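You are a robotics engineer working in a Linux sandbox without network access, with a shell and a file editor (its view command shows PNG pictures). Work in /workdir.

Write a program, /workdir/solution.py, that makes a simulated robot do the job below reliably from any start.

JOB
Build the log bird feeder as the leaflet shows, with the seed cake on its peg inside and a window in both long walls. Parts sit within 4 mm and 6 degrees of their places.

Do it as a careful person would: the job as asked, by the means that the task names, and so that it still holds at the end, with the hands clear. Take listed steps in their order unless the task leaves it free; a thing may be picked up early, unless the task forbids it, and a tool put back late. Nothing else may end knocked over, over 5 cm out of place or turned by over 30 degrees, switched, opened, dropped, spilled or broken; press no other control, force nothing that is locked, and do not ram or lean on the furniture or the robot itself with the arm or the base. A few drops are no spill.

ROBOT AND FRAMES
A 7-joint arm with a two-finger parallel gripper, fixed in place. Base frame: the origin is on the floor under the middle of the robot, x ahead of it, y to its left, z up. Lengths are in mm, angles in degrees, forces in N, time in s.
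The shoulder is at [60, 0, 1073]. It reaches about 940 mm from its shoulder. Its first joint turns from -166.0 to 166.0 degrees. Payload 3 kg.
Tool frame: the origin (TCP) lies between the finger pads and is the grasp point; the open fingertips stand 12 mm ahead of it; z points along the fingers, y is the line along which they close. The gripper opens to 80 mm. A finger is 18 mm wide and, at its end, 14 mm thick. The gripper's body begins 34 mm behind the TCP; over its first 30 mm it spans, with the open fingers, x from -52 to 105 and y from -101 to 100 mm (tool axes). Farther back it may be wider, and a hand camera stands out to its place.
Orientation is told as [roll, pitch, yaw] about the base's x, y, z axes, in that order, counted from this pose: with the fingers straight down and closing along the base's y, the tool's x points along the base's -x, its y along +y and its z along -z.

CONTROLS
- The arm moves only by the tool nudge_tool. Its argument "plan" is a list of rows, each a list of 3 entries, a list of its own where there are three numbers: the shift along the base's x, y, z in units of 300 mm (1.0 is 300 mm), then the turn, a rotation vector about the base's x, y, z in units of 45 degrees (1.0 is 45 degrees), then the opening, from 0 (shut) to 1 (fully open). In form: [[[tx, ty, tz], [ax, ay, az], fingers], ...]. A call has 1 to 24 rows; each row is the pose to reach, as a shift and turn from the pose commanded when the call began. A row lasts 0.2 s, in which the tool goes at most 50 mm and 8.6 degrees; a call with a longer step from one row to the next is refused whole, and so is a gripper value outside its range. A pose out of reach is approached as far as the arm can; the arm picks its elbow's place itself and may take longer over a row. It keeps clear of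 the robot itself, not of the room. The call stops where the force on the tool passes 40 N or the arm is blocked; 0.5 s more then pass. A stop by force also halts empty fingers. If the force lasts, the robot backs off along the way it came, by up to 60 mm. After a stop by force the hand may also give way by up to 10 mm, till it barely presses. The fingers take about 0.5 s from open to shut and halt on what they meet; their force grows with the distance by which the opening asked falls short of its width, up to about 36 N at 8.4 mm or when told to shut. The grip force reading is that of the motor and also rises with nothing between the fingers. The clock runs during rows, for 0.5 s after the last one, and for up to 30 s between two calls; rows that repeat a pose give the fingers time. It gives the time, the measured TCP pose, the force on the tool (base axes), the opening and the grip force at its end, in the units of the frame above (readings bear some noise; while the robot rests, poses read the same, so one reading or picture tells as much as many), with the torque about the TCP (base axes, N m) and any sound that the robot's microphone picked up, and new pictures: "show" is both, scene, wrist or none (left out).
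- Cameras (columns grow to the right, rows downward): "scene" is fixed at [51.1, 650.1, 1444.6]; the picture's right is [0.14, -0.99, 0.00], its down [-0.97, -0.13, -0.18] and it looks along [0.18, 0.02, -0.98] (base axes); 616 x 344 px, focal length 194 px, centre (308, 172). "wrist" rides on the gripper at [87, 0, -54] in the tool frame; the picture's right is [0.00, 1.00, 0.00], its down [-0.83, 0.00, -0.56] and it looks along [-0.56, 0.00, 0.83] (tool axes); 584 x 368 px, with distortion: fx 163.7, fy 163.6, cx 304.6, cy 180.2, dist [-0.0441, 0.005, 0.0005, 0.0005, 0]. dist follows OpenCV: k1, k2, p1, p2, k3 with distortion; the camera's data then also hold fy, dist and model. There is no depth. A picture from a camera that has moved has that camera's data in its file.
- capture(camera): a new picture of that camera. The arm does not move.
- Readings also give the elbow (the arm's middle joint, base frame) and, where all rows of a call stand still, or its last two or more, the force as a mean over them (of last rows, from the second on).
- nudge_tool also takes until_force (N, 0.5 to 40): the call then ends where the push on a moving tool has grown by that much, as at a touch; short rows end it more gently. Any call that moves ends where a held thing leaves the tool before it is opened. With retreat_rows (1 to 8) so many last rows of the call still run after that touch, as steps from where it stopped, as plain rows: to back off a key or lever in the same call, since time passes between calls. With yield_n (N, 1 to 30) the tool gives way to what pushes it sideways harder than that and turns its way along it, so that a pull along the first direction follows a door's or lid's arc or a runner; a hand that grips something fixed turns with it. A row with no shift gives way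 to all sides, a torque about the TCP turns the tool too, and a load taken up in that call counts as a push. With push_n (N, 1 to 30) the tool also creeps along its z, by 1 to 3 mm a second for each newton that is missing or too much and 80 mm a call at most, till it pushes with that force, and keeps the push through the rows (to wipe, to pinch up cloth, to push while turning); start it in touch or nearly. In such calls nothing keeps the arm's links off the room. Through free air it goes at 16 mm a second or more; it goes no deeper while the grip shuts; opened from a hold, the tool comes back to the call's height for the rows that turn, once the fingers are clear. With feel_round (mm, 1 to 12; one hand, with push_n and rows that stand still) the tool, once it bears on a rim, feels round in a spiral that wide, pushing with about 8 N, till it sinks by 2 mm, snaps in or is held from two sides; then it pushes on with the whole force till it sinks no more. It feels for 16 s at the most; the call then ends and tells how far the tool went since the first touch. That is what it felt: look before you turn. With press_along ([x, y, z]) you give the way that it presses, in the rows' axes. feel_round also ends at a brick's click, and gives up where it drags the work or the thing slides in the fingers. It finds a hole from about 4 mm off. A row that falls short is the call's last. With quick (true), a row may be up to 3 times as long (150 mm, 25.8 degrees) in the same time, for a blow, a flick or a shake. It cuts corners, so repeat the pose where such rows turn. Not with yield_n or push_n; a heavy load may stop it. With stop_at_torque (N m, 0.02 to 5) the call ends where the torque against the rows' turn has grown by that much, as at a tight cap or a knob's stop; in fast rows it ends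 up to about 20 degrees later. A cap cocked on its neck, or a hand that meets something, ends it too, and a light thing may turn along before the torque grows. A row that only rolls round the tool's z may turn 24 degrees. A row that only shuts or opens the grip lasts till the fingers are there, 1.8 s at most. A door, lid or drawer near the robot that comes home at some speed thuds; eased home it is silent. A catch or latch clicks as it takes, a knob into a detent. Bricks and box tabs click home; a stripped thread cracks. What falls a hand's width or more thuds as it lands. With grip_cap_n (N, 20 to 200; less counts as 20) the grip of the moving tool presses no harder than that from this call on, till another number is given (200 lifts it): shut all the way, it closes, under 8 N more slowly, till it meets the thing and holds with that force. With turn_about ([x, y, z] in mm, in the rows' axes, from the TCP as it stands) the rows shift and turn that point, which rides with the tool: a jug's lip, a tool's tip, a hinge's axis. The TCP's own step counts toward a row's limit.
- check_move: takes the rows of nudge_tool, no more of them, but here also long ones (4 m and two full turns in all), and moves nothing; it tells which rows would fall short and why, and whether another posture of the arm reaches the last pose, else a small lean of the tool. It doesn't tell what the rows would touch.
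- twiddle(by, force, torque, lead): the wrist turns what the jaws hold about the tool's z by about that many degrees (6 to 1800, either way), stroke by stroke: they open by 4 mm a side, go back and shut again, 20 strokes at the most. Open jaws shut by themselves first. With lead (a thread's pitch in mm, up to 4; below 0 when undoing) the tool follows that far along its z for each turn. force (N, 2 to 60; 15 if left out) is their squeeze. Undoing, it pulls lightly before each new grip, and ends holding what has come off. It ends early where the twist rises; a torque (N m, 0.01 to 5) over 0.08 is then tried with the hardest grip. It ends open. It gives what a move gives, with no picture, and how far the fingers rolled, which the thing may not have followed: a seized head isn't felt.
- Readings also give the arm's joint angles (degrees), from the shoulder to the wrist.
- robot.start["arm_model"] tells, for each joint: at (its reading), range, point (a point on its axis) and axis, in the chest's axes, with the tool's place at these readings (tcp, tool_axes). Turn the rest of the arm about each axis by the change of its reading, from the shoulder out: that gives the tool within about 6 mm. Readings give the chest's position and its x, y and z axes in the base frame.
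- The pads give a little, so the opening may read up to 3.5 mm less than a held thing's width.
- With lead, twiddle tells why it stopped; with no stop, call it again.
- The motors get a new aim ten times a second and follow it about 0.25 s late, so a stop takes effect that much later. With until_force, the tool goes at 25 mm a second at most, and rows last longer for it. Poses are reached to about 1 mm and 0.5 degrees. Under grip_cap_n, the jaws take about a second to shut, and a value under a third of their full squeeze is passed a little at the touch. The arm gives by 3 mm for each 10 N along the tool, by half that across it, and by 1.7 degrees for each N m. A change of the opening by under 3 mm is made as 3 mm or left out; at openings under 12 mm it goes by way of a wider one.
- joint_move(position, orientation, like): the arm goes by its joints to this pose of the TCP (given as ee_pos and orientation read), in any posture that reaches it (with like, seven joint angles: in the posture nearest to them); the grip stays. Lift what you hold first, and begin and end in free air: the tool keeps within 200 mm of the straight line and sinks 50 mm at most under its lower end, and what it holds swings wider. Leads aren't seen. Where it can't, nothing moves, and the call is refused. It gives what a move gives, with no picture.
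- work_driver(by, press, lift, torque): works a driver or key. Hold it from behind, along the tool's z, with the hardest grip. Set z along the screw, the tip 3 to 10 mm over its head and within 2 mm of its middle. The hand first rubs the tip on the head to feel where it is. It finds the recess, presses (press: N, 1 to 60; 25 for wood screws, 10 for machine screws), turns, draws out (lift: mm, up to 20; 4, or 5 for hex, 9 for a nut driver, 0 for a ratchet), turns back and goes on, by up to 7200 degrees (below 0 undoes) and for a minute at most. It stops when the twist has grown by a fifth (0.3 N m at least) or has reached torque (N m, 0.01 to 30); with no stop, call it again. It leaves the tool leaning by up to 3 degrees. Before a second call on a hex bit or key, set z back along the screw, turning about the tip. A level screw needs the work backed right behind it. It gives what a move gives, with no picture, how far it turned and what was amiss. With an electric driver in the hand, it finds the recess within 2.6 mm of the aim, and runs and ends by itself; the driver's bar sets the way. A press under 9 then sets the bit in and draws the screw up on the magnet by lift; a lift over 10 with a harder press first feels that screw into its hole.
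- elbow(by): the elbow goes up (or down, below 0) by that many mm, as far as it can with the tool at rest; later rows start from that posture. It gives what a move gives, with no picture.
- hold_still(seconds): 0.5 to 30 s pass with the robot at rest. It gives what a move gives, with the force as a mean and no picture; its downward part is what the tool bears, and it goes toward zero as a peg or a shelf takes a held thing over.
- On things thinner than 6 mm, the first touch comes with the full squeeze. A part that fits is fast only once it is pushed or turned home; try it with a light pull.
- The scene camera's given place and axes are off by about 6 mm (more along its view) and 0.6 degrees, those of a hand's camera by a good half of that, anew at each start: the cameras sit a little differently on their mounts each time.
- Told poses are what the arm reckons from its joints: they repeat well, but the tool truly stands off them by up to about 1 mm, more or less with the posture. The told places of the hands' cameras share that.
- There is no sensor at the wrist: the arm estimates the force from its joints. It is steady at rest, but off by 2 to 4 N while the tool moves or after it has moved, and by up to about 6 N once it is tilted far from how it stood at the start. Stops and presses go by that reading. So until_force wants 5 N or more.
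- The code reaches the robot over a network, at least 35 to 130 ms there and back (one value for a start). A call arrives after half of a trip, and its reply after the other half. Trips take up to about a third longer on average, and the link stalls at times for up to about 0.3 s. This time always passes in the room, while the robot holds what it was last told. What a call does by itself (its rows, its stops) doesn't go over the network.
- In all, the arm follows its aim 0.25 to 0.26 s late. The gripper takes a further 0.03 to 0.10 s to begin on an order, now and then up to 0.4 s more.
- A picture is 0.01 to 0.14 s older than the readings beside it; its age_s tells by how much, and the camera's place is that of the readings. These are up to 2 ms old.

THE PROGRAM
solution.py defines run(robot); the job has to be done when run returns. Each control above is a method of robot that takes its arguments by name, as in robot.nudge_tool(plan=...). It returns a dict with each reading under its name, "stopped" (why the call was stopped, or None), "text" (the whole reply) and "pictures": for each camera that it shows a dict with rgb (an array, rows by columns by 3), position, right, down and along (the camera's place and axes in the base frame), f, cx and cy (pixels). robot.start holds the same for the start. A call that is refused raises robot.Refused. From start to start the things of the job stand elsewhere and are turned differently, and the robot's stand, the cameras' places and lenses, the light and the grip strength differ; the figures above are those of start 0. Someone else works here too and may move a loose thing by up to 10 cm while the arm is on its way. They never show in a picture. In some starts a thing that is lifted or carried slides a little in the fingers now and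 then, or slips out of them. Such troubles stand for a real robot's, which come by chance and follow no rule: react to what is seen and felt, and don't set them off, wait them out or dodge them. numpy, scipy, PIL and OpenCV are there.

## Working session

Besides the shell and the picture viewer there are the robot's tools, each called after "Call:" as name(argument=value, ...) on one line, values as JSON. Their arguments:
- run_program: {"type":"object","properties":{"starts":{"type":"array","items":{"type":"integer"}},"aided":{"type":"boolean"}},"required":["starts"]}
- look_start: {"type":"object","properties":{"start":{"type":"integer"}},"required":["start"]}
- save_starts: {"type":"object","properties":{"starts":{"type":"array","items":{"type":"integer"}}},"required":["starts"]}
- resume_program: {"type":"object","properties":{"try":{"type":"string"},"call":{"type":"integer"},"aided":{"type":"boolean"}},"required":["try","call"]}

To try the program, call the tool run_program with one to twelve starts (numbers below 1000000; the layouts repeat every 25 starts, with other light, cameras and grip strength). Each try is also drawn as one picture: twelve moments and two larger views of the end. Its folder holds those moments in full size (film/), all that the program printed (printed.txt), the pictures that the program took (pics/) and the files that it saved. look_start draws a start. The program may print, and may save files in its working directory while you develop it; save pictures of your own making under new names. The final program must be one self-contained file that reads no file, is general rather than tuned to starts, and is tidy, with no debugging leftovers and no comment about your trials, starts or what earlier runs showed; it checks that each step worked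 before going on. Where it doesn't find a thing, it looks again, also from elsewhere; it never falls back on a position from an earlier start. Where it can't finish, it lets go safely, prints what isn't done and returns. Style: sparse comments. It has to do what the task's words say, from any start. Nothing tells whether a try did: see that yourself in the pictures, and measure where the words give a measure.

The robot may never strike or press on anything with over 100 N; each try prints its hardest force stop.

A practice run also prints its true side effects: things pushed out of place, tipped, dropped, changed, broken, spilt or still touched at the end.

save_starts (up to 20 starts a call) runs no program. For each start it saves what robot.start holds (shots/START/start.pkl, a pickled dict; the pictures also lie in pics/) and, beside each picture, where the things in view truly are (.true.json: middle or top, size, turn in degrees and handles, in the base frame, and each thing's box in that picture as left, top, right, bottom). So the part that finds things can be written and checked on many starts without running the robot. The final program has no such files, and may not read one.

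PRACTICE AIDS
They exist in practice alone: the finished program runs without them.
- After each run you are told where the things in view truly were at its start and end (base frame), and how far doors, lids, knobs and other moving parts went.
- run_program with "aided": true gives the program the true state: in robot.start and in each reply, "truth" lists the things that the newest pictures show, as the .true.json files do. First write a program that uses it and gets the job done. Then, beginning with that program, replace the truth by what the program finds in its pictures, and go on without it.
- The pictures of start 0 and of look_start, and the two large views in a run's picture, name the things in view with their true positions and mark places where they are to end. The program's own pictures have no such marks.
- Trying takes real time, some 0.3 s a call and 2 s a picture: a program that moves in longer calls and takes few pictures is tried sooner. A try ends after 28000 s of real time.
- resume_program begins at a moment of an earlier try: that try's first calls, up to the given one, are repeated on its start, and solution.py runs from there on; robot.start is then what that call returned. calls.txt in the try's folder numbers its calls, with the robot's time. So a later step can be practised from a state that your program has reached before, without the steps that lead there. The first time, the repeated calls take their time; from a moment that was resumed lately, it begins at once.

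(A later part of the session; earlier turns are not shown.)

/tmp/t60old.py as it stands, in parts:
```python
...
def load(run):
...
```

```bash
cd /workdir; sed -n 330,640p src/b_vision.py
```

```text
def edge_share(parts, views, others):
    """The share of the parts' edges that the pictures show, with most weight on the least supported direction."""
    found, expected = np.zeros((3, 3)), np.eye(3) * 1e-3
    for part, view in itertools.product(parts, views):
        chosen = visible_edges(part, view, [*parts, *others])
        if len(chosen) >= 10:
            points, pixels, normals, rates = edge_geometry(part, view, chosen)
            error, strength = view.find_edges(pixels, normals, 2)
            jacobian = twist_rates(points, rates, parts[0].middle)[:, [0, 1, 5 if parts[0].kind != "cake" else 2]] / np.median(norm(rates))
            expected += jacobian.T @ jacobian
            found += jacobian.T @ (jacobian * (np.clip(strength / 4 - 0.5, 0, 1) * np.exp(-(error / 0.9) ** 2))[:, None])
    shares = np.linalg.eigvals(np.linalg.solve(expected, found)).real
    return float(shares.min() + shares.mean()) / 2


def visible_faces(part, view, others):
    """Points on the faces that the picture should show, and their colours."""
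    spots, normals = apply(part.pose, part.shape.spots), part.shape.normals @ part.pose[:3, :3].T
    facing = np.nonzero((normals * (view.eye - spots)).sum(1) > 0.4 * norm(view.eye - spots))[0]
    facing = facing[view.sees(spots[facing], [part] + part.near(others))]
    return spots[facing], part.shape.hues[facing]


def colour_share(parts, views, others, mat):
    """The share of the parts' faces that show their colours."""
    matches = [[0]]
    for part, view in itertools.product(parts, views):
        spots, hues = visible_faces(part, view, [*parts, *others])
        if len(spots):
            tints = tint(view.colours(view.project(spots)[None])[0], mat)
            matches += [likeness(tints, hue, SHADE)[hues == hue] for hue in set(hues)]
    return float(np.concatenate(matches).mean())


def evidence(parts, views, others, mat):
    return edge_share(parts, views, others) * colour_share(parts, views, others, mat)


def nearest_views(views, point, count):
    views = [v for v in views if len(v.sees(point + 20 * np.array([X, -X, Y, -Y]))) > 2]
    return sorted(views, key=lambda v: norm(v.eye - point))[:count]


def overlap(a, b, depth):
    """Whether a good share of what lies this deep under the faces of `a` is at or in `b`."""
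    points = apply(inv(b.pose) @ a.pose, a.shape.spots - depth * a.shape.normals)
    return bool(a.near([b], 0)) and (b.shape.distance(points) < 1.5).mean() > 0.08


def refit(part, views, others, mat):
    """Fits a loose part to the views and scores it."""
    scale = max([1] + [300 / norm(v.eye - part.middle) for v in views])
    slack, axes = PROPPED if part.propped or part.standing else FLAT, np.eye(3)
    if part.kind == "cake":
        slack, axes = slack * (1, 1, 1, 1, 1, 1e-4), part.pose[:3, :3]
    fit([part], views, others, (4 * scale, 3 * scale, 3, 2, 1.5), slack, axes)
    part.score = evidence([part], views, others, mat)
    return part


def settle(part, views, others, mat):
    return refit(part, nearest_views(views, part.middle, 3), others, mat)


def prop(part, others, table):
    """Lifts a part that lies on the table onto the others in its way, to the line that bears its middle highest."""
    xs = np.linspace(-1, 1, 20) * part.shape.high[0]
    points = (np.vstack([p.skin for p in others]) - (*part.middle[:2], table)) @ turn(Z, heading(part.pose[:, 0]))[:3, :3]
    points = points[abs(points[:, 1]) < 7]
    tops = np.array([points[abs(points[:, 0] - x) < 4.5, 2].max(initial=0) for x in xs])
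    slopes = (tops[10:] - tops[:10, None]) / (xs[10:] - xs[:10, None])
    heights = tops[10:] - slopes * xs[10:]
    tilt = np.degrees(np.arctan(slopes.flat[heights.argmax()]))
    part.pose, part.propped = moved(part.pose, heights.max() * Z, tilt * np.cross(part.pose[:3, 0], Z)), True
    return part


def guesses(family, spot, yaw, table):
    for kind, roll in family:
        for flip in (0, 180) if kind in ("floor", "roof half") or roll % 180 else (0,):
            pose = shift(spot[0], spot[1], table) @ turn(Z, yaw + flip) @ resting(kind, roll)
            yield Part(kind, pose, propped=roll % (180 if kind == "cake" else 45) > 0)


def leanings(cake):
    """The cake about the same middle, leaning every way."""
    for tilt, towards in itertools.product((18, 36, 54, 72), range(0, 360, 30)):
        yield Part("cake", shift(*cake.middle) @ turn(Z, towards) @ turn(X, tilt) @ shift(*-cake.shape.middle), propped=True)


def freedom(part, views, others, table, mat):
    """The share of the ground just round the part that shows no unknown wood."""
    outline = np.vstack([part.skin[::25] * (1, 1, 0) + (dx, dy, table) for dx in (-10, 10) for dy in (-10, 10)])
    pixels = [(view, view.project(outline[view.sees(outline, [part] + part.near(others))])) for view in nearest_views(views, part.middle, 3)]
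    return np.concatenate([[1]] + [warmth(view.colours(seen[None])[0], mat) < 0.42 for view, seen in pixels if len(seen)]).mean()


def tell_window(part, views, others, mat):
    """Settles on which side a window log is cut out, by what shows through it; it stays doubtful if the views don't tell."""
    wood = {}
    for kind, z in (("notch-up log", 21.5), ("notch-down log", 2.5)):
        gap_points, shares = np.array(list(itertools.product(np.linspace(-22, 22, 9), (-4, 0, 4), [z]))), [[0.5] * 6]
        for view in nearest_views(views, part.middle, 8):
            eye = apply(inv(part.pose), view.eye)
            beyond = gap_points + 40 * (gap_points - eye) / norm(gap_points - eye)[:, None]
            clear = apply(part.pose, gap_points[~np.any([SHAPES[kind].hides(beyond + d * Y, eye) for d in (1.5, -1.5)], axis=0)])
            pixels = view.project(clear[view.sees(clear, part.near(others))])
            shares += [likeness(tint(view.colours(pixels[None])[0], mat), RUST, SHADE)] if len(pixels) else []
        wood[kind] = np.concatenate(shares).mean()
    part.doubtful = np.ptp(list(wood.values())) < 0.35
    part.kind = part.kind if part.doubtful else min(wood, key=wood.get)


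def identify(part, family, views, others, table, mat):
    """The member of the family that fits best about where this part lies."""
    tried = []
    for nudge in ((0, 0), (0, 7), (0, -7), (10, 0), (-10, 0), (0, 13), (0, -13)):
        yaw = heading(part.pose[:, 0])
        for guess in guesses(family, part.middle + turn(Z, yaw)[:3, :2] @ nudge, yaw, table):
            tried.append(settle(prop(guess, others, table) if part.propped else guess, views, others, mat))
        best = max(tried, key=lambda p: p.score - 0.06 * p.propped)
        if best.score > SURE:
            break
        part = best if best.score > FOUND else part
    if ("cake", 90) in family and (best.propped or best.score < SURE):
        tried += [settle(guess, views, others, mat) for guess in leanings(best)]
        best = max(tried, key=lambda p: p.score - 0.06 * p.propped)
    for trial in sorted((p for p in tried if p.propped), key=lambda p: -p.score)[:4] * 2:
        if best.score < SURE and trial.score > FOUND / 3:
            best = max(copy.copy(best), settle(trial, views, others, mat), key=lambda p: p.score - 0.06 * p.propped)
    if best.score < SURE:
        best.score *= min(freedom(best, views, others, table, mat) / 0.9, 1) ** 4
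    if piece(best.kind) == "window log":
        tell_window(best, views, others, mat)
    if best.kind == "cake" and best.propped:
        best.pose = best.pose @ turn(Z, heading(best.pose[2]) - 90)
    return best


def distinct(parts, known):
    """The best of the parts first, without those that stand in another's place; only well-seen ones may touch another."""
    kept = []
    for part in sorted(parts, key=lambda p: -p.score):
        depth = 5 * (part.score > FOUND + 0.1)
        if not any(overlap(part, p, depth) or overlap(p, part, depth) for p in [*kept, *known]):
            kept.append(part)
    return kept


def candidates(kind, roll, count, views, low, high, table, mat, known, lift=0):
    """Spots and headings where the colours of a part show, if it lies this high over the table."""
    shape, rest = SHAPES[kind], resting(kind, roll)
    extent = np.ptp(apply(rest, shape.corners), axis=0)
    mosaic = Mosaic(views, low, high, table + lift + (10 if kind == "roof half" else min(0.7 * extent[2], 24)))
    kernels, tints, unclaimed = footprint_kernels(shape, rest), tint(mosaic.rgb, mat), ~mosaic.covered(known, 3)
    maps = {hue: likeness(tints, hue) * np.maximum(unclaimed, 0.5 * (lift > 0)) for hue in kernels}
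    yaws = [0] if (kind, roll) == ("cake", 0) else np.arange(0, 360 if kind in ("floor", "roof half") or roll % 180 else 180, 4)
    return best_matches(mosaic, maps, kernels, yaws, count, extent * (0.5, 0.8, 0))


def detect(family, count, views, low, high, table, mat, known=(), least=0.2, lifts=(0,)):
    """Finds up to `count` parts on the table or, with lifts, on the known ones; a family lists look-alikes as (kind, roll)."""
    found = []
    for (kind, roll), lift in itertools.product(family, lifts):
        for spot, yaw in candidates(kind, roll, 2 * count + 2, views, low, high, table, mat, known, lift) if roll % 90 == 0 else ():
            found += [settle(prop(p, known, table) if lift else p, views, known, mat) for p in guesses([(kind, roll)], spot, yaw, table)]
    chosen = distinct([p for p in found if p.score > least / 5], known)[:count + 4]
    for k, part in enumerate(chosen):
        others = [p for p in chosen if p is not part and p.score > FOUND / 2] + list(known)
        chosen[k] = identify(part, family, views, others, table, mat)
    return distinct([p for p in chosen if p.score > least], known)[:count]


def trace(part, views, others, mat):
    """A part that was left standing on end, wherever the pictures show it best near there."""
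    offsets, spots = grid((-120, -120), (121, 121), 0, 4).reshape(-1, 3), apply(part.pose, part.shape.spots[::8])
    match = sum(likeness(tint(v.colours(v.project(spots + offsets[:, None])), mat), part.shape.hues[0], SHADE).mean(1) for v in views)
    middle = part.middle + offsets[np.argmax(match - norm(offsets) / 1e3)]
    trials = [Part(part.kind, shift(*middle) @ turn(Z, yaw) @ shift(*-part.middle) @ part.pose) for yaw in range(-45, 46, 15)]
    return max((refit(trial, views, others, mat) for trial in trials), key=lambda p: p.score)


def fit_house(house, moves, views, others, mat):
    """The evidence for the house and its parts as fitted, from the best of the moves."""
    trials = [[Part(p.kind, move @ p.pose) for p in house] for move in moves]
    for trial in trials:
        fit(trial, views, trial[0].near(others), (6, 4, 2.5, 1.5), (3, 3, 0.3, 1e-3, 1e-3, 2))
    return max(((evidence(trial, views, others, mat), trial) for trial in trials), key=lambda pair: pair[0])


def fit_seat(kind, seat, views, others, mat):
    """A part as it sits in its seat, or on top of it, or leans there."""
    trials = []
    for height, pitch, roll in ((0, 0, 0), (6, 0, 0), (3, 3, 0), (3, -3, 0), (1, 0, 10), (1, 0, -10), (2.5, 0, 20), (2.5, 0, -20)):
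        trial = Part(kind, moved(seat, height * Z) @ shift(z=10) @ turn(Y, pitch) @ turn(X, roll) @ shift(z=-10), propped=True)
        fit([trial], views, others, (5, 3, 2, 1.5), (2, 2, 2, 1, 2, 1), seat[:3, :3])
        trial.score = evidence([trial], views, others, mat)
        trials.append(trial)
    return max(trials, key=lambda p: p.score + 0.05 * (p is trials[0]))


def house_moves(house, view, others, mat, count):
    """Shifts and turns on the table that bring the house's colours to where the picture shows them, the best first."""
    centre, floor, options = house[0].middle, house[0].shape, []
    tints = tint(view.image / np.float32(64), mat)
    maps = np.array([cv2.GaussianBlur(likeness(tints, hue, SHADE), (0, 0), 2) for hue in range(len(HUES))])
    offsets = grid((-132, -132), (133, 133), 0, 6).reshape(-1, 3)
    rim = np.array([(x, y, 0) for x, y in itertools.product(*np.linspace(floor.low - 9, floor.high + 9, 16).T[:2])])
    rim = rim[floor.distance(rim) > 8]
    for yaw in range(-60, 61, 5):
        spin = shift(*centre) @ turn(Z, yaw) @ shift(*-centre)
        turned = [Part(p.kind, spin @ p.pose) for p in house]
        spots, hues = map(np.concatenate, zip(*(visible_faces(p, view, turned + others) for p in turned)))
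        around = apply(turned[0].pose, rim)
        around, every = around[view.sees(around, turned + others)], len(spots) // 150 + 1
        spots, hues = np.vstack([spots[::every], around]), np.concatenate([hues[::every], np.full(len(around), MAT)])
        pixels = view.project(spots + offsets[:, None])
        x, y = np.moveaxis(np.int32(pixels * view.framed(pixels)[..., None]), -1, 0)
        scores = maps[hues, y, x].mean(1)
        options.append((scores.max(), shift(*offsets[scores.argmax()]) @ spin))
    return [move for _, move in sorted(options, key=lambda option: -option[0])[:count]]


def find_leaflet(views, low, high, table, mat, facing):
    """The leaflet, in a list; it stands like a tent and is found by its lower edge on the mat."""
    mosaic = Mosaic(views, low, high, table + 5)
    maps = {hue: likeness(tint(mosaic.rgb, mat), hue) for hue in (PAPER, MAT)}
    x, y = np.meshgrid(*[np.arange(-80, 81) * CELL] * 2)
    sheet = (abs(x) < 210) & (y > 0) & (y < 40)
    around = (abs(x) < 235) & (y > -20) & (y < 40) & ~sheet
    sheet, around = np.float32(sheet / sheet.sum()), np.float32(around / around.sum())
    kernels = {PAPER: sheet - around, MAT: around - sheet}
    for spot, yaw in best_matches(mosaic, maps, kernels, facing - 90 + np.arange(-60, 61, 2), 1, (0, 0), 0.8):
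        leaflet = Part("leaflet", shift(*spot, table) @ turn(Z, yaw))
        fit([leaflet], sorted(views, key=lambda v: norm(v.eye - leaflet.pose[:3, 3]))[:5], reaches=(6, 4, 3, 2))
        return [leaflet]
    return []


class Ground:
    """The extent of the mat, and points that outline unknown things on it."""

    def __init__(self, views, low, high, table, mat, known):
        self.mosaic = Mosaic(views, low, high, table, 6.0)
        claimed = np.any([self.mosaic.covered([p], np.clip(0.6 * p.shape.high[2], 12, 30)) for p in known], axis=0)
        bare = (likeness(tint(self.mosaic.rgb, mat), MAT) > 0.5) & (self.mosaic.steepness > 0.6)
        _, labels = cv2.connectedComponents(cv2.erode(np.uint8(bare), np.ones((3, 3))))
        beside = labels[self.mosaic.covered(known[:1], 60) & (labels > 0)]
        outline = cv2.convexHull(cv2.findNonZero(np.uint8(labels == np.bincount(beside, minlength=2).argmax())))
        self.mat = cv2.fillConvexPoly(np.zeros_like(labels, np.uint8), outline, 1) > 0
        inside, outside = (cv2.distanceTransform(np.uint8(mask), cv2.DIST_L2, 5) for mask in (self.mat, ~self.mat))
        self.insets = (inside - outside) * self.mosaic.cell
        heights, misfits = np.r_[8:80:8, 80:280:20], []
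        solid = unknown = self.mat & ~claimed
        for height in heights:
            rgb, steepness = map(np.array, zip(*(view.overlook(np.resize(self.mosaic.points[solid] + height * Z, (solid.sum() // 500 + 1, 500, 3)))
                                                 for view in views)))
            rgb, seen = rgb.reshape(len(views), -1, 3)[:, :solid.sum()], steepness.reshape(len(views), -1)[:, :solid.sum()] > 0.45
            colours, spread, filled = np.log(rgb + 10), np.full(solid.shape, 0.4), solid.copy()
            colours -= (colours * seen[..., None]).sum(0) / (seen.sum(0)[..., None] + 1e-6)
            spread[solid] = np.minimum(((norm(colours) * seen).sum(0) + 0.05) / np.maximum(seen.sum(0) - 1, 0.1), 0.4)
            filled[solid] = ~((likeness(tint(rgb, mat), MAT) > 0.5) & seen).any(0)
            solid, unknown = filled, filled if height == heights[0] else unknown
            misfits.append(np.where(solid, cv2.blur(spread * unknown, (7, 7)), np.inf))
        tops = cv2.dilate(np.float32(heights[np.argmin(misfits, axis=0)] * unknown), np.ones((3, 3)))
        self.clutter = self.mosaic.points[unknown] + np.outer(tops[unknown] + 8, Z)

    def explain(self, part):
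        """Forgets the unknown things that were this part."""
        points = apply(inv(part.pose), self.clutter * (1, 1, 0) + part.middle * Z)
        self.clutter = self.clutter[part.shape.distance(points) > 24]

    def holds(self, points):
        return self.mat[self.mosaic.cells(points)].all(-1)

    def on_table(self, part):
        return self.insets[self.mosaic.cells(part.middle)] > -100

    def exposure(self, points):
        """By how much the points are nearer to the mat's edge than is safe."""
        return np.maximum(110 - self.insets[self.mosaic.cells(points)], 0)


def warmth(rgb, mat):
    red, _, blue = np.moveaxis(rgb / mat, -1, 0)
    return (red - blue) / (red + 0.16)


def table_height(views, low, high, mat):
    """The height at which the views agree best on the wooden things."""
    def agreement(height):
        rgb, steepness = map(np.array, zip(*(view.overlook(grid(low, high, height, 8.0)) for view in views)))
        seen = steepness > 0.6
        warm = np.clip(warmth(rgb, mat) - 0.23, 0, 0.2) * seen
        pairs = warm.sum(0) ** 2 - (warm ** 2).sum(0)
        return pairs.sum() / (((warm ** 2).sum(0) * (seen.sum(0) - 1)).sum() + 1e-6)

    rough = max(np.arange(560, views[0].eye[2] - 150, 20), key=agreement)
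    return max(rough + np.arange(-16, 17, 2), key=agreement) - 10


def find_table(views, low, high):
    """The table's height and the colour of its grey mat; the hand's white body shows the light's colour."""
    grey = np.median([view.image[-8:, 250:350] for view in views], axis=(0, 1, 2)) / 64 * (0.68, 0.73, 0.76)
    table = table_height(views, low, high, grey)
    mosaic = Mosaic(views, low, high, table, 6.0)
    around = cv2.blur(np.float32(warmth(mosaic.rgb, grey) > 0.33), (20, 20)) > 0.15
    plain = np.vstack([mosaic.rgb[around & (tint(mosaic.rgb, grey)[1] < 0.1) & (mosaic.steepness > 0.6)], grey])
    return table, np.median(plain[plain[:, 1] >= np.percentile(plain[:, 1], 35)], axis=0)
```

```bash
cd /workdir; cat w/t68.py; cat w/around.py; cat w/t61.py; ls runs | tail -30; grep -n "NOT FIRM\|SLID\|STEP\|drop\|DROP" runs/067_start575/log.txt | head -60
```

```text
from t61 import *
rows=[]
for a in sys.argv[2:]:
    s,k=a.split(':'); run=f'{sys.argv[1]}_start{s}'
    ks=sorted(int(f.split('_')[-1][:-4]) for f in glob.glob(f'/workdir/runs/{run}/spot_*.pkl'))
    ks=[j for j in ks if len(pickle.load(open(f'/workdir/runs/{run}/spot_{j}.pkl','rb'))['views'])==4]
    k=ks[int(k)]; st,V=spot(run,k); print(run,k)
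    rows.append(np.hstack([crop(v,[],[],st['scene'].floor.middle,1,150) if 0 else cv2.resize(crop(v,[],[],st['scene'].floor.middle+20*Z,2,100),(340,340),interpolation=cv2.INTER_AREA) for v in V]))
Image.fromarray(np.vstack(rows)).save('/tmp/a.png')
import sys,glob,os
from PIL import Image, ImageDraw
batch=sys.argv[1]; ev=[a.split(':') for a in sys.argv[2:]]
W,H=409,258
sheet=Image.new('RGB',(W*4,H*len(ev)))
for r,(s,n) in enumerate(ev):
    pics=sorted(glob.glob(f'runs/{batch}_start{s}/pics/*_wrist.png'))
    k=[os.path.basename(p)[:3] for p in pics].index(n)
    for c,i in enumerate(range(k-2,k+2)):
        im=Image.open(pics[i]).convert('RGB').crop((90,20,520,291)).resize((W,H),Image.LANCZOS)
        ImageDraw.Draw(im).text((3,3),s+' '+os.path.basename(pics[i])[:3],fill=(255,255,0))
        sheet.paste(im,(c*W,r*H))
sheet.save('/tmp/around.png')
import sys,glob,json,os,pickle,types
m=types.ModuleType("sol"); sys.modules["sol"]=m
src="".join(open(f).read() for f in sorted(glob.glob('/workdir/src/[a-y]_*.py')))
m.__dict__['__name__']='sol'; exec(src,m.__dict__); globals().update({k:v for k,v in m.__dict__.items() if k!='__name__'})
from PIL import Image
np.set_printoptions(precision=2,suppress=True,linewidth=200)
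def spot(run,k):
    st=pickle.load(open(f'/workdir/runs/{run}/spot_{k}.pkl','rb'))
    pics=sorted(glob.glob(f'/workdir/runs/{run}/pics/*_wrist.json'))
    pics=[p for p in pics if not os.path.basename(p).startswith('000')]
    V=[]
    for n,tool,w in st['views']:
        f=pics[n-1]; d=json.load(open(f)); d['rgb']=np.asarray(Image.open(f[:-4]+'png').convert('RGB'))
        v=View(d,tool,w,st['mount']); v.rgb=d['rgb']; V.append(v)
    return st,V
def crop(v,parts,others,centre,k=3,r=55):
    im=cv2.resize(v.rgb,None,fx=k,fy=k,interpolation=cv2.INTER_CUBIC)
    for p in parts:
        ch=visible_edges(p,v,others)
        for x,y in v.project(apply(p.pose,p.shape.points[ch])): cv2.circle(im,(int((x+.5)*k),int((y+.5)*k)),1,(255,0,255),-1)
    x,y=v.project(centre).astype(int); im=np.pad(im,((r*k*2,)*2,(r*k*2,)*2,(0,0)))
    return im[(y+r)*k:(y+3*r)*k,(x+r)*k:(x+3*r)*k]
def cases():
    for s in (577,580,582,584,585,586):
        run=f'064_start{s}'; ks=sorted(int(f.split('_')[-1][:-4]) for f in glob.glob(f'/workdir/runs/{run}/spot_*.pkl'))
        for k in ks[::-1]:
            st=pickle.load(open(f'/workdir/runs/{run}/spot_{k}.pkl','rb'))
            if len(st['views'])==4: yield run,k; break
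if __name__=='__main__':
    rows=[]
    for run,k in cases():
        st,V=spot(run,k); print(run,k)
        rows.append(np.hstack([crop(v,[],[],st['scene'].floor.middle,2,75) for v in V]))
    Image.fromarray(np.vstack(rows)).save('/tmp/a.png')
065_start577
065_start578
065_start579
065_start580
065_start581
065_start582
065_start583
065_start584
065_start585
065_start586
066_start576
066_start577
066_start578
066_start581
066_start582
066_start584
066_start585
066_start586
067_start575
067_start576
067_start577
067_start578
067_start579
067_start580
067_start581
067_start582
067_start583
067_start584
067_start585
067_start586
2:   4    5    7 === STEP 0 cake
7:  16   32   62   SLID cake 0.23 [ 0.07  0.09 -0.65  0.04 -0.02 -0.  ]
9:  18   33   65   SLID cake 0.24 [-0.14  0.03 -0.07  0.22  0.53  0.1 ]
19:  25   42   79 === STEP 1 short log
40:  55   84  144 #### DROP short log 1 [34. 53.  0.] 44
67:  94  156  247   SLID short log 0.26 [-1.15 -0.3   3.42 -0.06  5.02 -0.37]
70:  98  161  257   SLID short log 0.20 [ 0.  0.  0. -0. -0.  0.]
71:  98  161  257   NOT FIRM 0.20 [17.42 -0.09 19.91]
72:  98  161  257   NOT FIRM 0.20 [17.42 -0.09 19.91]
75:  99  161  261   SLID short log 0.21 [ 0.  0.  0. -0. -0.  0.]
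77: 101  167  271   SLID short log 0.17 [ 0.  0.  0. -0. -0.  0.]
84: 115  188  298   SLID short log 0.26 [-1.38 -0.27  3.59  0.21  5.37 -0.49]
87: 119  192  308   SLID short log 0.20 [0. 0. 0. 0. 0. 0.]
88: 119  192  308   NOT FIRM 0.20 [17.63 -0.12 20.74]
89: 119  192  308   NOT FIRM 0.20 [17.63 -0.12 20.74]
92: 120  192  314   SLID short log 0.12 [0. 0. 0. 0. 0. 0.]
94: 122  198  324   SLID short log 0.23 [0. 0. 0. 0. 0. 0.]
101: 136  220  354   SLID short log 0.28 [-1.19 -0.33  3.25  0.11  4.58 -0.28]
104: 140  224  365   SLID short log 0.25 [36.75 -1.09  3.74  0.05  1.22 -1.12]
106: 143  232  378   SLID short log 0.28 [-3.87  0.88 -5.29  0.46  7.04  0.67]
108: 145  235  385   SLID short log 0.31 [-0.65  0.45 -0.06  0.38  0.49  0.47]
110: 147  237  394   SLID short log 0.14 [ 0. -0.  0. -0.  0. -0.]
111: 147  237  394   NOT FIRM 0.14 [-17.9    0.01  20.05]
112: 147  237  394   NOT FIRM 0.14 [-17.9    0.01  20.05]
115: 148  237  399   SLID short log 0.13 [ 0. -0.  0. -0.  0. -0.]
117: 150  244  412   SLID short log 0.25 [19.31 -0.08  4.01 -0.73 -2.47 -0.35]
120: 151  244  416   SLID short log 0.33 [69.93  2.75 -1.38  0.51  2.95  0.95]
122: 153  247  423   SLID short log 0.25 [ 0.4  -1.31  0.14 -0.06 -0.09  0.3 ]
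135: 177  292  497   SLID short log 0.28 [-1.45 -0.06  3.63  0.3   5.74 -0.48]
138: 181  296  508   SLID short log 0.08 [ 0.  0.  0.  0. -0. -0.]
139: 181  296  508   NOT FIRM 0.08 [18.2   0.12 19.57]
140: 181  296  508   NOT FIRM 0.08 [18.2   0.12 19.57]
143: 182  296  513   SLID short log 0.19 [ 0.  0.  0.  0. -0. -0.]
145: 184  302  522   SLID short log 0.20 [ 0.  0.  0.  0. -0. -0.]
152: 198  323  556   SLID short log 0.23 [ 0. -0.  0.  0.  0. -0.]
153: 198  323  556   NOT FIRM 0.23 [18.21 -0.08 20.47]
154: 198  323  556   NOT FIRM 0.23 [18.21 -0.08 20.47]
157: 199  323  562   SLID short log 0.22 [ 0. -0.  0.  0.  0. -0.]
159: 201  329  574   SLID short log 0.55 [-1.68 -0.14  2.6  -0.3   7.14 -0.32]
162: 205  334  590   SLID short log 0.30 [-1.79  0.11  2.39 -0.39  7.01  0.25]
165: 209  338  603   SLID short log 0.30 [114.2    0.41   3.13   1.3   -1.86   0.22]
166: 209  338  603   NOT FIRM 0.30 [-96.45   0.37  21.63]
169: 210  338  608   SLID short log 0.33 [-0.01  0.32  0.35  0.8  -0.12 -0.35]
171: 212  344  621   SLID short log 0.17 [-0. -0.  0. -0. -0. -0.]
184: 234  387  699   SLID short log 0.29 [-1.21 -0.15  3.28  0.08  4.71 -0.31]
187: 238  391  713   SLID short log 0.10 [-0. -0.  0.  0.  0. -0.]
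188: 238  391  713   NOT FIRM 0.10 [17.85 -0.18 20.49]
189: 238  391  713   NOT FIRM 0.10 [17.85 -0.18 20.49]
192: 239  391  718   SLID short log 0.23 [-0. -0.  0.  0.  0. -0.]
194: 241  397  730   SLID short log 0.22 [-0. -0.  0.  0.  0. -0.]
203: 259  422  775   SLID short log 0.24 [ 0. -0.  0. -0.  0. -0.]
204: 259  422  775   NOT FIRM 0.24 [17.35 -0.05 20.22]
205: 259  422  775   NOT FIRM 0.24 [17.35 -0.05 20.22]
208: 260  422  779   SLID short log 0.24 [ 0. -0.  0. -0.  0. -0.]
210: 262  427  793   SLID short log 0.14 [ 0. -0.  0. -0.  0. -0.]
217: 276  450  834   SLID short log 0.28 [-1.41 -0.13  3.43  0.28  5.5  -0.36]
220: 280  454  844   SLID short log 0.20 [ 0.  0.  0.  0.  0. -0.]
221: 280  454  844   NOT FIRM 0.20 [17.5  -0.06 20.35]
222: 280  454  844   NOT FIRM 0.20 [17.5  -0.06 20.35]
225: 281  454  849   SLID short log 0.22 [ 0.  0.  0.  0.  0. -0.]
```

```bash
cd /workdir; cat w/dev.py; cat w/hooks.py; cat w/exp_over.py
```

```text
# ======== development harness (not part of the final program)
import sys, types, pickle, time, glob, os, traceback
np.set_printoptions(precision=2, suppress=True, linewidth=220)
_m = types.ModuleType("sol"); _m.__dict__.update(globals()); sys.modules["sol"] = _m
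for _c in list(globals().values()):
    if isinstance(_c, type) and _c.__module__ == __name__: _c.__module__ = "sol"
_log = open("log.txt", "w"); _S = types.SimpleNamespace(calls=0, pics=0, t=0, b=None, rec=[], t0=time.time(), tag="", replies=[])
OPT = dict(w.split("=") for w in open("/workdir/dev.txt").read().split()); START = os.getcwd().split("start")[-1]
def L(*a): print("%4d %4.0f %4.0f" % (_S.calls, _S.t, time.time() - _S.t0), *a, file=_log, flush=True)
def V6(a, b): d = inv(a) @ b; return np.concatenate(gap(np.eye(4), d))
def GD(t):
    r = Rotation.from_matrix((t @ DOWN)[:3, :3]).as_euler("xyz", degrees=True)
    return "at %s dir %s close %s" % (t[:3, 3].round(), t[:3, 2], t[:3, 1])
def strip(o): return {**o, "pictures": {c: {**p, "rgb": None} for c, p in o.get("pictures", {}).items()}}
class Proxy:
    def __init__(s, r): s.r = r; s.start = r.start; s.Refused = r.Refused
    def __getattr__(s, n):
        f = getattr(s.r, n)
        def g(**k):
            o = f(**k); _S.calls += 1; _S.t = o.get("t", _S.t)
            if n == "capture": _S.pics += 1
            if o.get("stopped") and "as much as was asked" not in o["stopped"]: L("STOP", o["stopped"], o["ee_pos"], o["wrist_force"], o["width"])
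            for key in o:
                if "sound" in key or "hear" in key: L("SOUND", o[key])
            if n != "capture": _S.last = o
            _S.replies.append((n, k, strip(o)))
            return o
        return g
def _wrap(cls, name, before=None, after=None):
    f = getattr(cls, name)
    def g(s, *a, **k):
        c = before(s, *a, **k) if before else None
        r = f(s, *a, **k)
        if after: after(s, c, r, *a, **k)
        return r
    setattr(cls, name, g)
def _rec(tag, b, view, part=None):
    _S.rec.append(dict(tag=tag, pic=view.n, tool=view.tool, width=view.w, mount=view.mount.copy(), mat=b.mat, table=b.scene.table,
                       parts=[(p.kind, p.pose.copy(), "me" if p is part else "house" if p in b.scene.house else "loose") for p in b.scene.others(None)]))
def _look(s, c, v): v.n, v.w = _S.pics, s.width
_wrap(Arm, "look", None, _look)
def _checkpoint(b, step):
    st = dict(scene=b.scene, mat=b.mat, site=b.site, arm={k: v for k, v in b.arm.__dict__.items() if k != "robot"}, step=step, calls=_S.calls, t=_S.t)
    pickle.dump(st, open(f"cp_{step}.pkl", "wb")); pickle.dump(_S.rec, open("rec.pkl", "wb")); L("=== STEP", step, STEPS[step][0] if step < len(STEPS) else "end")
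exec(open("/workdir/w/hooks.py").read())
_run = run
def run(robot):
    robot = Proxy(robot); _S.t = robot.start["t"]
    try:
        if robot.start["t"] > 1:
            folder, step = open("/workdir/resume.txt").read().split()
            st = pickle.load(open(f"/workdir/runs/{folder}/cp_{step}.pkl", "rb"))
            def survey(b):
                b.scene, b.mat = st["scene"], st["mat"]; b.arm.__dict__.update(st["arm"]); _S.calls = st["calls"]
                b.site = st["site"] if "site" in st else pickle.load(open(f"/workdir/runs/{folder}/cp_0.pkl", "rb"))["scene"].floor.middle
            Builder.survey = survey
        elif "skip" in OPT:
            st = pickle.load(open(sorted(f for r in OPT["skip"].split(",") for f in glob.glob(f"/workdir/runs/{r}_start{START}/cp_0.pkl"))[-1], "rb"))
            def survey(b):
                b.scene, b.mat, b.arm.mount = st["scene"], st["mat"], st["arm"]["mount"]; b.site = b.scene.floor.middle
                b.swing(450, heading(b.scene.floor.middle - SHOULDER)); b.arm.straighten(); b.arm.look()
            Builder.survey = survey
        Part.propped = Part.doubtful = False
        if "until" in OPT:
            left = Builder.unfinished
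            Builder.unfinished = lambda b: {k: n for k, n in left(b).items() if k <= int(OPT["until"])}
        if "exp" in OPT: exec(open("/workdir/w/" + OPT["exp"]).read(), globals())
        _run(robot)
    except Exception:
        L(traceback.format_exc()); raise
    finally:
        pickle.dump((strip(robot.start), _S.replies), open("replies.pkl", "wb")); pickle.dump(_S.rec, open("rec.pkl", "wb")); L("END pics", _S.pics)
        print("real %.0f s, %d pictures" % (time.time() - _S.t0, _S.pics))
_S.step = None
_wrap(Builder, "work_on", lambda b, k: k != _S.step and not b.carried and (_checkpoint(b, k), setattr(_S, "step", k)))
_wrap(Builder, "survey", None, lambda b, c, r: L("survey z %.2f" % b.scene.table, V6(np.eye(4), b.arm.mount), "floor", b.scene.floor.middle, "%.1f" % heading(b.scene.floor.pose[:, 0]), " ".join("%s:%.0f" % (p.kind[:7], 100 * p.score) for p in b.scene.loose)))
_wrap(Builder, "pick", lambda b, g: L("pick", g.part.kind, g.part.middle.round(), "c%.1f" % g.cost, GD(g.tool), "open %.0f" % g.opening), lambda b, c, r, g: r or L("  PICK FAILED", b.arm.width))
_wrap(Builder, "still_there", lambda b, p, v: p.pose, lambda b, c, r, p, v: (L("  there", r, p.kind, "%.2f" % p.score, V6(c, p.pose)), _rec("there", b, v, p)))
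_wrap(Builder, "track_held", lambda b, v: b.held, lambda b, c, r, v: (L("  held %.2f" % b.carried.score, V6(c, b.held), "w", b.arm.width), _rec("held", b, v, b.carried)))
_fh = fit_house
def fit_house(*a): r = _fh(*a); _S.hs = getattr(_S, "hs", []) + [round(r[0], 2)]; return r
_wrap(Builder, "track_house", lambda b, v: (setattr(_S, "hs", []), b.scene.floor.pose)[1], lambda b, c, r, v: L("  house", r, _S.hs, V6(c, b.scene.floor.pose)))
_wrap(Builder, "slot_pose", None, lambda b, c, r, k, s, v: (L("  slot", V6(b.scene.floor.pose @ s, r)), _rec("slot", b, v, b.carried)))
_wrap(Builder, "check_seat", lambda b, p, v: (_S.__dict__.update(sv=v), p.pose)[1], lambda b, c, r, p, v: (L("  seated" if p in b.scene.house else "  NOT SEATED", "%.2f" % p.score, V6(b.scene.floor.pose @ p.slot, p.pose)), _rec("seated", b, v, p)))
_wrap(Builder, "set_aside", lambda b, k: L("  SET ASIDE"))
def _miss(b): return [(k[0], b.lacking(k)) for k in FAMILIES if b.lacking(k)]
_wrap(Builder, "search", lambda b, a: (L("  SEARCH", _miss(b), a), list(b.scene.loose))[1], lambda b, c, r, a: L("  SEARCHED", [(p.kind, p.middle.round(), round(p.score, 2), p.pose[2, :3], p.propped) for p in b.scene.loose if p not in c], "missing", _miss(b)))
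def _spot(b, c, r, views, *a):
    L("   spotted", len(views), a[1:], [(p.kind, p.middle.round(), round(p.score, 2), p.pose[2, :3], p.propped) for p in r])
    b.scene.loose += r
    for v in views[:4]: _rec("spot", b, v, r[0] if r else None)
    b.scene.loose = [p for p in b.scene.loose if p not in r]
    _S.nspot = getattr(_S, "nspot", 0) + 1
    pickle.dump(dict(scene=b.scene, mat=b.mat, views=[(v.n, v.tool, v.w) for v in views], mount=b.arm.mount, args=a), open(f"spot_{_S.nspot}.pkl", "wb"))
_wrap(Builder, "spot_missing", None, _spot)
_wrap(Builder, "find_house", lambda b: b.scene.floor.pose, lambda b, c, r: L("  HOUSE MOVED", V6(c, b.scene.floor.pose)))
_wrap(Builder, "review", None, lambda b, c, r, v, k: r and (L("  GONE", [(p.kind, p.middle) for p in r]), _rec("gone", b, v)))
_wrap(Builder, "back_off", lambda b, p, a: L("  BACK OFF", V6(p, b.arm.pose), b.arm.width))
def _ins(b, seat, *a): _S.seat = seat; _S.b = b; L("  insert from", V6(seat, b.arm.pose @ b.held))
def _ins2(b, c, r, seat, *a): _S.seat = None; L("  inserted" if r < a[0].play + 0.5 else "  INSERT FAILED", "%.1f" % r)
_wrap(Builder, "insert", _ins, _ins2)
_S.seat = None
def _run2(a, c, r, poses, **k):
    if _S.seat is not None: L("    ", "down" if k else "ring", V6(_S.seat, a.pose @ _S.b.held), _S.last["wrist_force"])
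_wrap(Arm, "run", None, _run2)
_wrap(Arm, "grip", None, lambda a, c, r, o, **k: o or L("  grip", a.width, _S.last["finger_force"]))
_wrap(Arm, "straighten", lambda a: _S.last["joint angles"], lambda a, c, r: L("  straighten", c, _S.last["joint angles"]))
_wrap(Builder, "travel", None, lambda b, c, r, g: r or L("  TRAVEL FAILED", polar(g), polar(b.arm.pose), _S.last["joint angles"], [_S.last[k] for k in _S.last if "reach" in k]))
_wrap(Builder, "look_at", None, lambda b, c, r, *a: None)
_wrap(Builder, "track_held", lambda b, v: b.held, lambda b, c, r, v: (abs(V6(c, b.held)).max() > 7 or b.carried.score < 0.35) and L("  SLID", b.carried.kind, "%.2f" % b.carried.score, V6(c, b.held)))
_wrap(Builder, "inspect", lambda b: L("  CHECK") if b.unfinished() else _checkpoint(b, 10))
_wrap(Builder, "supported", None, lambda b, c, r, *a: r or L("  supported False"))
_fs = fit_seat
def fit_seat(kind, seat, views, *a): r = _fs(kind, seat, views, *a); L("    seat" if len(views) == 1 else "    CHECK again", kind, "%.2f" % r.score, V6(seat, r.pose), "%.1f" % norm(r.skin - apply(seat, r.shape.skin)).max()); return r
_wrap(Builder, "push", lambda b, g: (L("  DRAG", g.part.kind, g.part.middle, g.slide, GD(g.part.pose @ g.tool)), g.part.pose)[1], lambda b, c, r, g: L("  DRAGGED", gap(c, g.part.pose), g.part in b.scene.loose))
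def _traced(name):
    f = getattr(Builder, name)
    def g(b):
        try: return f(b)
        except Exception: L(traceback.format_exc()); raise
    setattr(Builder, name, g)
_traced("survey"); _traced("build")
_wrap(Builder, "draw_back", lambda b: (L("  DRAW BACK", b.site - b.scene.floor.middle), b.scene.floor.pose)[1], lambda b, c, r: L("  DRAWN", V6(c, b.scene.floor.pose), b.site - b.scene.floor.middle))
_wrap(Builder, "firm", None, lambda b, c, r: r or L("  NOT FIRM", "%.2f" % b.carried.score, inv(b.held)[:3, 3]))
_rng = np.random.default_rng(int(START) + int(OPT.get("seed", 0)))
_drops = list(_rng.choice(np.arange(1, 10), int(OPT["drops"]), replace=False))
_bi = Builder.build_in
def _build_in(b, step, slot, variant):
    arm, part = b.arm, b.carried
    if step in _drops and (len(b.scene.open_slots(step)) == 1 or _rng.random() < 0.5):
        _drops.remove(step)
        seat = b.scene.floor.pose @ slot @ variant
        case = np.zeros(3) if _rng.random() < 0.4 else turn(Z, _rng.uniform(0, 360))[:3, 0] * _rng.uniform(5, 70)
        high = BUILD[part.kind].depth + (_rng.uniform(14, 38) if not case.any() else 38)
        if case.any():
            top = max(p.skin[:, 2].max() for p in b.scene.house)
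            high = max(high, top + 20 - apply(seat, part.shape.corners)[:, 2].min())
        if b.carry(moved(seat, case), max(high, BUILD[part.kind].depth + 38)):
            arm.move(moved(seat @ inv(b.held), case + high * Z), pace=15)
            L("#### DROP", part.kind, step, (case @ b.scene.floor.pose[:3, :3]).round(), round(high))
            old = list(b.scene.loose)
            arm.grip(b.hold.width + 12); arm.grip(0)
            if b.holding(): L("#### still held"); return
            L("#### LANDED", [(p.kind, apply(inv(b.scene.floor.pose), p.middle).round(), p.pose[2, :3], round(p.score, 2)) for p in b.scene.loose if p not in old])
        return
    return _bi(b, step, slot, variant)
Builder.build_in = _build_in
```

```bash
cd /workdir; sed -n 36,100p runs/067_start575/log.txt | cut -c1-220; cat w/show.py; python3 - <<'E'
import pickle
r=pickle.load(open('/workdir/runs/067_start575/rec.pkl','rb'))
for i,x in enumerate(r[:60]): print(i,x['tag'],x['pic'],end=' | ')
E
```

```text
  45   67  120 pick short log [146. 455. 752.] c1.3 at [ 0.  0. 20.] dir [ 0.  0. -1.] close [0. 1. 0.] open 32
  47   72  126   there True short log 0.66 [-0.17  0.24  0.    0.   -0.    0.04]
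  50   76  130   grip 17.4 27.7
  54   83  142   held 0.58 [-0.12  0.09  0.64  0.25  0.06 -0.09] w 17.4
  55   84  144 #### DROP short log 1 [34. 53.  0.] 44
  57   87  146   grip 0.0 18.7
  58   88  147   SEARCH [('short log', 1)] [472.65 476.18 811.12]
  60   90  152     seat short log 0.05 [-0.1  -0.76 -0.29  0.01  0.06 -0.07] 0.9
  60   90  152    spotted 1 (260, 0.55, (0,)) []
  66   99  165     CHECK again short log 0.09 [ 2.48 -0.64  2.09  0.09  0.34  0.07] 3.7
  66   99  170    spotted 4 (260, 0.4, (0, 25, 60, 95)) [('short log', array([487., 485., 774.]), 0.56, array([ 0.35,  0.94, -0.06]), True)]
  66   99  170   SEARCHED [('short log', array([487., 485., 774.]), 0.56, array([ 0.35,  0.94, -0.06]), True)] missing []
  66   99  170 #### LANDED [('short log', array([-40.,  57.,  34.]), array([ 0.35,  0.94, -0.06]), 0.56)]
  66   99  171 pick short log [487. 485. 774.] c74.8 at [18.  7. 12.] dir [-0.71 -0.71 -0.  ] close [ 0.  0. -1.] open 46
  68  111  180   there True short log 0.70 [ 0.13  1.49 -0.02  3.37  0.17  0.6 ]
  71  115  185   grip 23.3 26.6
  72  116  187   SET ASIDE
  73  116  188   held 0.67 [ 0.04 -0.04 -0.03  0.26  0.13 -0.53] w 23.3
  74  118  190 STOP stopped in row 5: the held thing left the tool; the commanded pose is now the measured one [505.6, 454.4, 882.0] [0.4, 0.9, -0.8] 0.0
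  74  118  190   TRAVEL FAILED [563.95  25.27 864.66  79.24 -45.37   0.12] [635.82  45.47 882.17  77.13  11.3    5.4 ] [35.2, 33.4, 14.4, 99.4, -20.4, 58.2, -61.9] []
  75  119  191   SEARCH [('short log', 1)] [510.27 443.16 866.08]
  77  122  195     seat short log 0.05 [-0.82 -1.15 -0.24 -0.   -0.06 -0.15] 1.6
  77  122  195    spotted 1 (260, 0.55, (0,)) []
  83  131  207     CHECK again short log 0.08 [-0.23 -0.89  2.51 -0.   -0.49 -0.63] 3.5
  83  131  216    spotted 4 (260, 0.4, (0, 25, 60, 95)) [('short log', array([480., 555., 765.]), 0.71, array([-0.22,  0.96, -0.16]), True)]
  83  131  216   SEARCHED [('short log', array([480., 555., 765.]), 0.71, array([-0.22,  0.96, -0.16]), True)] missing []
  83  131  217 pick short log [126. 502. 752.] c3.2 at [18.  0. 21.] dir [ 0.17  0.   -0.98] close [0. 1. 0.] open 40
  85  144  227   there True short log 0.62 [-0.01 -0.19  0.   -0.   -0.   -0.02]
  88  149  232   grip 17.4 26.6
  92  155  243   held 0.44 [-0.21  0.23  0.54  0.11  0.03 -0.24] w 17.4
  94  156  247   held 0.26 [-1.15 -0.3   3.42 -0.06  5.02 -0.37] w 17.4
  94  156  247   SLID short log 0.26 [-1.15 -0.3   3.42 -0.06  5.02 -0.37]
  96  160  253   held 0.48 [-0.22  0.26 -1.11 -0.09  1.19  0.26] w 17.4
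  98  161  257   held 0.20 [ 0.  0.  0. -0. -0.  0.] w 17.4
  98  161  257   SLID short log 0.20 [ 0.  0.  0. -0. -0.  0.]
  98  161  257   NOT FIRM 0.20 [17.42 -0.09 19.91]
  98  161  257   NOT FIRM 0.20 [17.42 -0.09 19.91]
  98  161  257   SET ASIDE
  99  161  261   held 0.21 [ 0.  0.  0. -0. -0.  0.] w 17.4
  99  161  261   SLID short log 0.21 [ 0.  0.  0. -0. -0.  0.]
 101  167  271   held 0.17 [ 0.  0.  0. -0. -0.  0.] w 17.4
 101  167  271   SLID short log 0.17 [ 0.  0.  0. -0. -0.  0.]
 105  176  282   there True short log 0.71 [-0.31  0.02  0.    0.   -0.   -0.01]
 105  176  283 pick short log [520. 224. 752.] c3.2 at [18.  0. 21.] dir [ 0.17  0.   -0.98] close [0. 1. 0.] open 40
 107  178  285   there True short log 0.67 [ 0.19 -0.12  0.    0.   -0.   -0.04]
 110  182  288   grip 17.4 27.3
 113  187  295   held 0.45 [ 0.57  0.26 -0.77  0.16 -2.17  0.15] w 17.2
 115  188  298   held 0.26 [-1.38 -0.27  3.59  0.21  5.37 -0.49] w 17.4
 115  188  298   SLID short log 0.26 [-1.38 -0.27  3.59  0.21  5.37 -0.49]
 117  191  303   held 0.48 [-0.24  0.33 -1.22  0.17  1.62  0.33] w 17.4
 119  192  308   held 0.20 [0. 0. 0. 0. 0. 0.] w 17.4
 119  192  308   SLID short log 0.20 [0. 0. 0. 0. 0. 0.]
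 119  192  308   NOT FIRM 0.20 [17.63 -0.12 20.74]
 119  192  308   NOT FIRM 0.20 [17.63 -0.12 20.74]
 119  192  308   SET ASIDE
 120  192  314   held 0.12 [0. 0. 0. 0. 0. 0.] w 17.4
 120  192  314   SLID short log 0.12 [0. 0. 0. 0. 0. 0.]
 122  198  324   held 0.23 [0. 0. 0. 0. 0. 0.] w 17.4
 122  198  324   SLID short log 0.23 [0. 0. 0. 0. 0. 0.]
 126  208  334   there True short log 0.74 [-0.51 -0.66  0.    0.   -0.   -0.07]
 126  208  334 pick short log [521. 224. 752.] c3.2 at [18.  0. 21.] dir [ 0.17  0.   -0.98] close [0. 1. 0.] open 40
 128  210  337   there True short log 0.70 [-0.21  0.03  0.   -0.   -0.   -0.02]
 131  214  341   grip 17.2 26.6
 134  219  350   held 0.43 [-0.03  0.25  0.09  0.29 -0.01  0.03] w 17.2
 136  220  354   held 0.28 [-1.19 -0.33  3.25  0.11  4.58 -0.28] w 17.4
"""show.py RUN i j ... : overlays of recorded fits (no indices: list them)"""
from base import *
import sys
def records(run):
    folder=glob.glob(f'/workdir/runs/{run}*')[0]
    rec=pickle.load(open(folder+'/rec.pkl','rb')); start,replies=pickle.load(open(folder+'/replies.pkl','rb'))
    caps=[o['pictures']['wrist'] for n,k,o in replies if n=='capture']
    pics=sorted(glob.glob(folder+'/pics/*_wrist.png'),key=lambda f:int(os.path.basename(f).split('_')[0]))[-len(caps):]
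    def get(i):
        r=rec[i]; p=dict(caps[r['pic']-1]); p['rgb']=cv2.imread(pics[r['pic']-1])[:,:,::-1].copy()
        return r,View(p,r['tool'],r['width'],r['mount']),[Part(k,q) for k,q,_ in r['parts']]
    return rec,get
if __name__=='__main__':
    rec,get=records(sys.argv[1])
    if len(sys.argv)==2: print(' | '.join('%d %s %s'%(i,r['tag'],''.join(k[:7] for k,_,w in r['parts'] if w=='me')) for i,r in enumerate(rec)))
    else:
        K=float(os.environ.get('K',2)); crop=tuple(map(int,os.environ.get('C','20,300,140,470').split(','))); ims=[]
        for i in map(int,sys.argv[2:]):
            r,v,P=get(i); ims.append(overlay(v,P if not os.environ.get('RAW') else [],K,crop))
        sheet(ims,min(len(ims),int(os.environ.get('N',2))),'/workdir/w/a.png')
0 there 2 | 1 held 4 | 2 held 5 | 3 slot 5 | 4 slot 6 | 5 seated 6 | 6 there 7 | 7 held 8 | 8 held 9 | 9 slot 9 | 10 slot 10 | 11 seated 10 | 12 there 11 | 13 held 12 | 14 spot 13 | 15 spot 13 | 16 spot 14 | 17 spot 15 | 18 spot 16 | 19 there 17 | 20 held 18 | 21 spot 19 | 22 spot 19 | 23 spot 20 | 24 spot 21 | 25 spot 22 | 26 there 23 | 27 held 24 | 28 held 25 | 29 held 26 | 30 held 27 | 31 held 28 | 32 held 29 | 33 there 30 | 34 there 31 | 35 held 32 | 36 held 33 | 37 held 34 | 38 held 35 | 39 held 36 | 40 held 37 | 41 there 38 | 42 there 39 | 43 held 40 | 44 held 41 | 45 held 42 | 46 held 43 | 47 held 44 | 48 held 45 | 49 held 46 | 50 held 47 | 51 held 48 | 52 held 49 | 53 held 50 | 54 there 51 | 55 spot 52 | 56 spot 52 | 57 spot 53 | 58 spot 54 | 59 spot 55 | 
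```

```bash
cd /workdir/w; K=1.6 N=3 python3 show.py 067_start575 13 27 28 29 30 33
```

```text
(no output)
```

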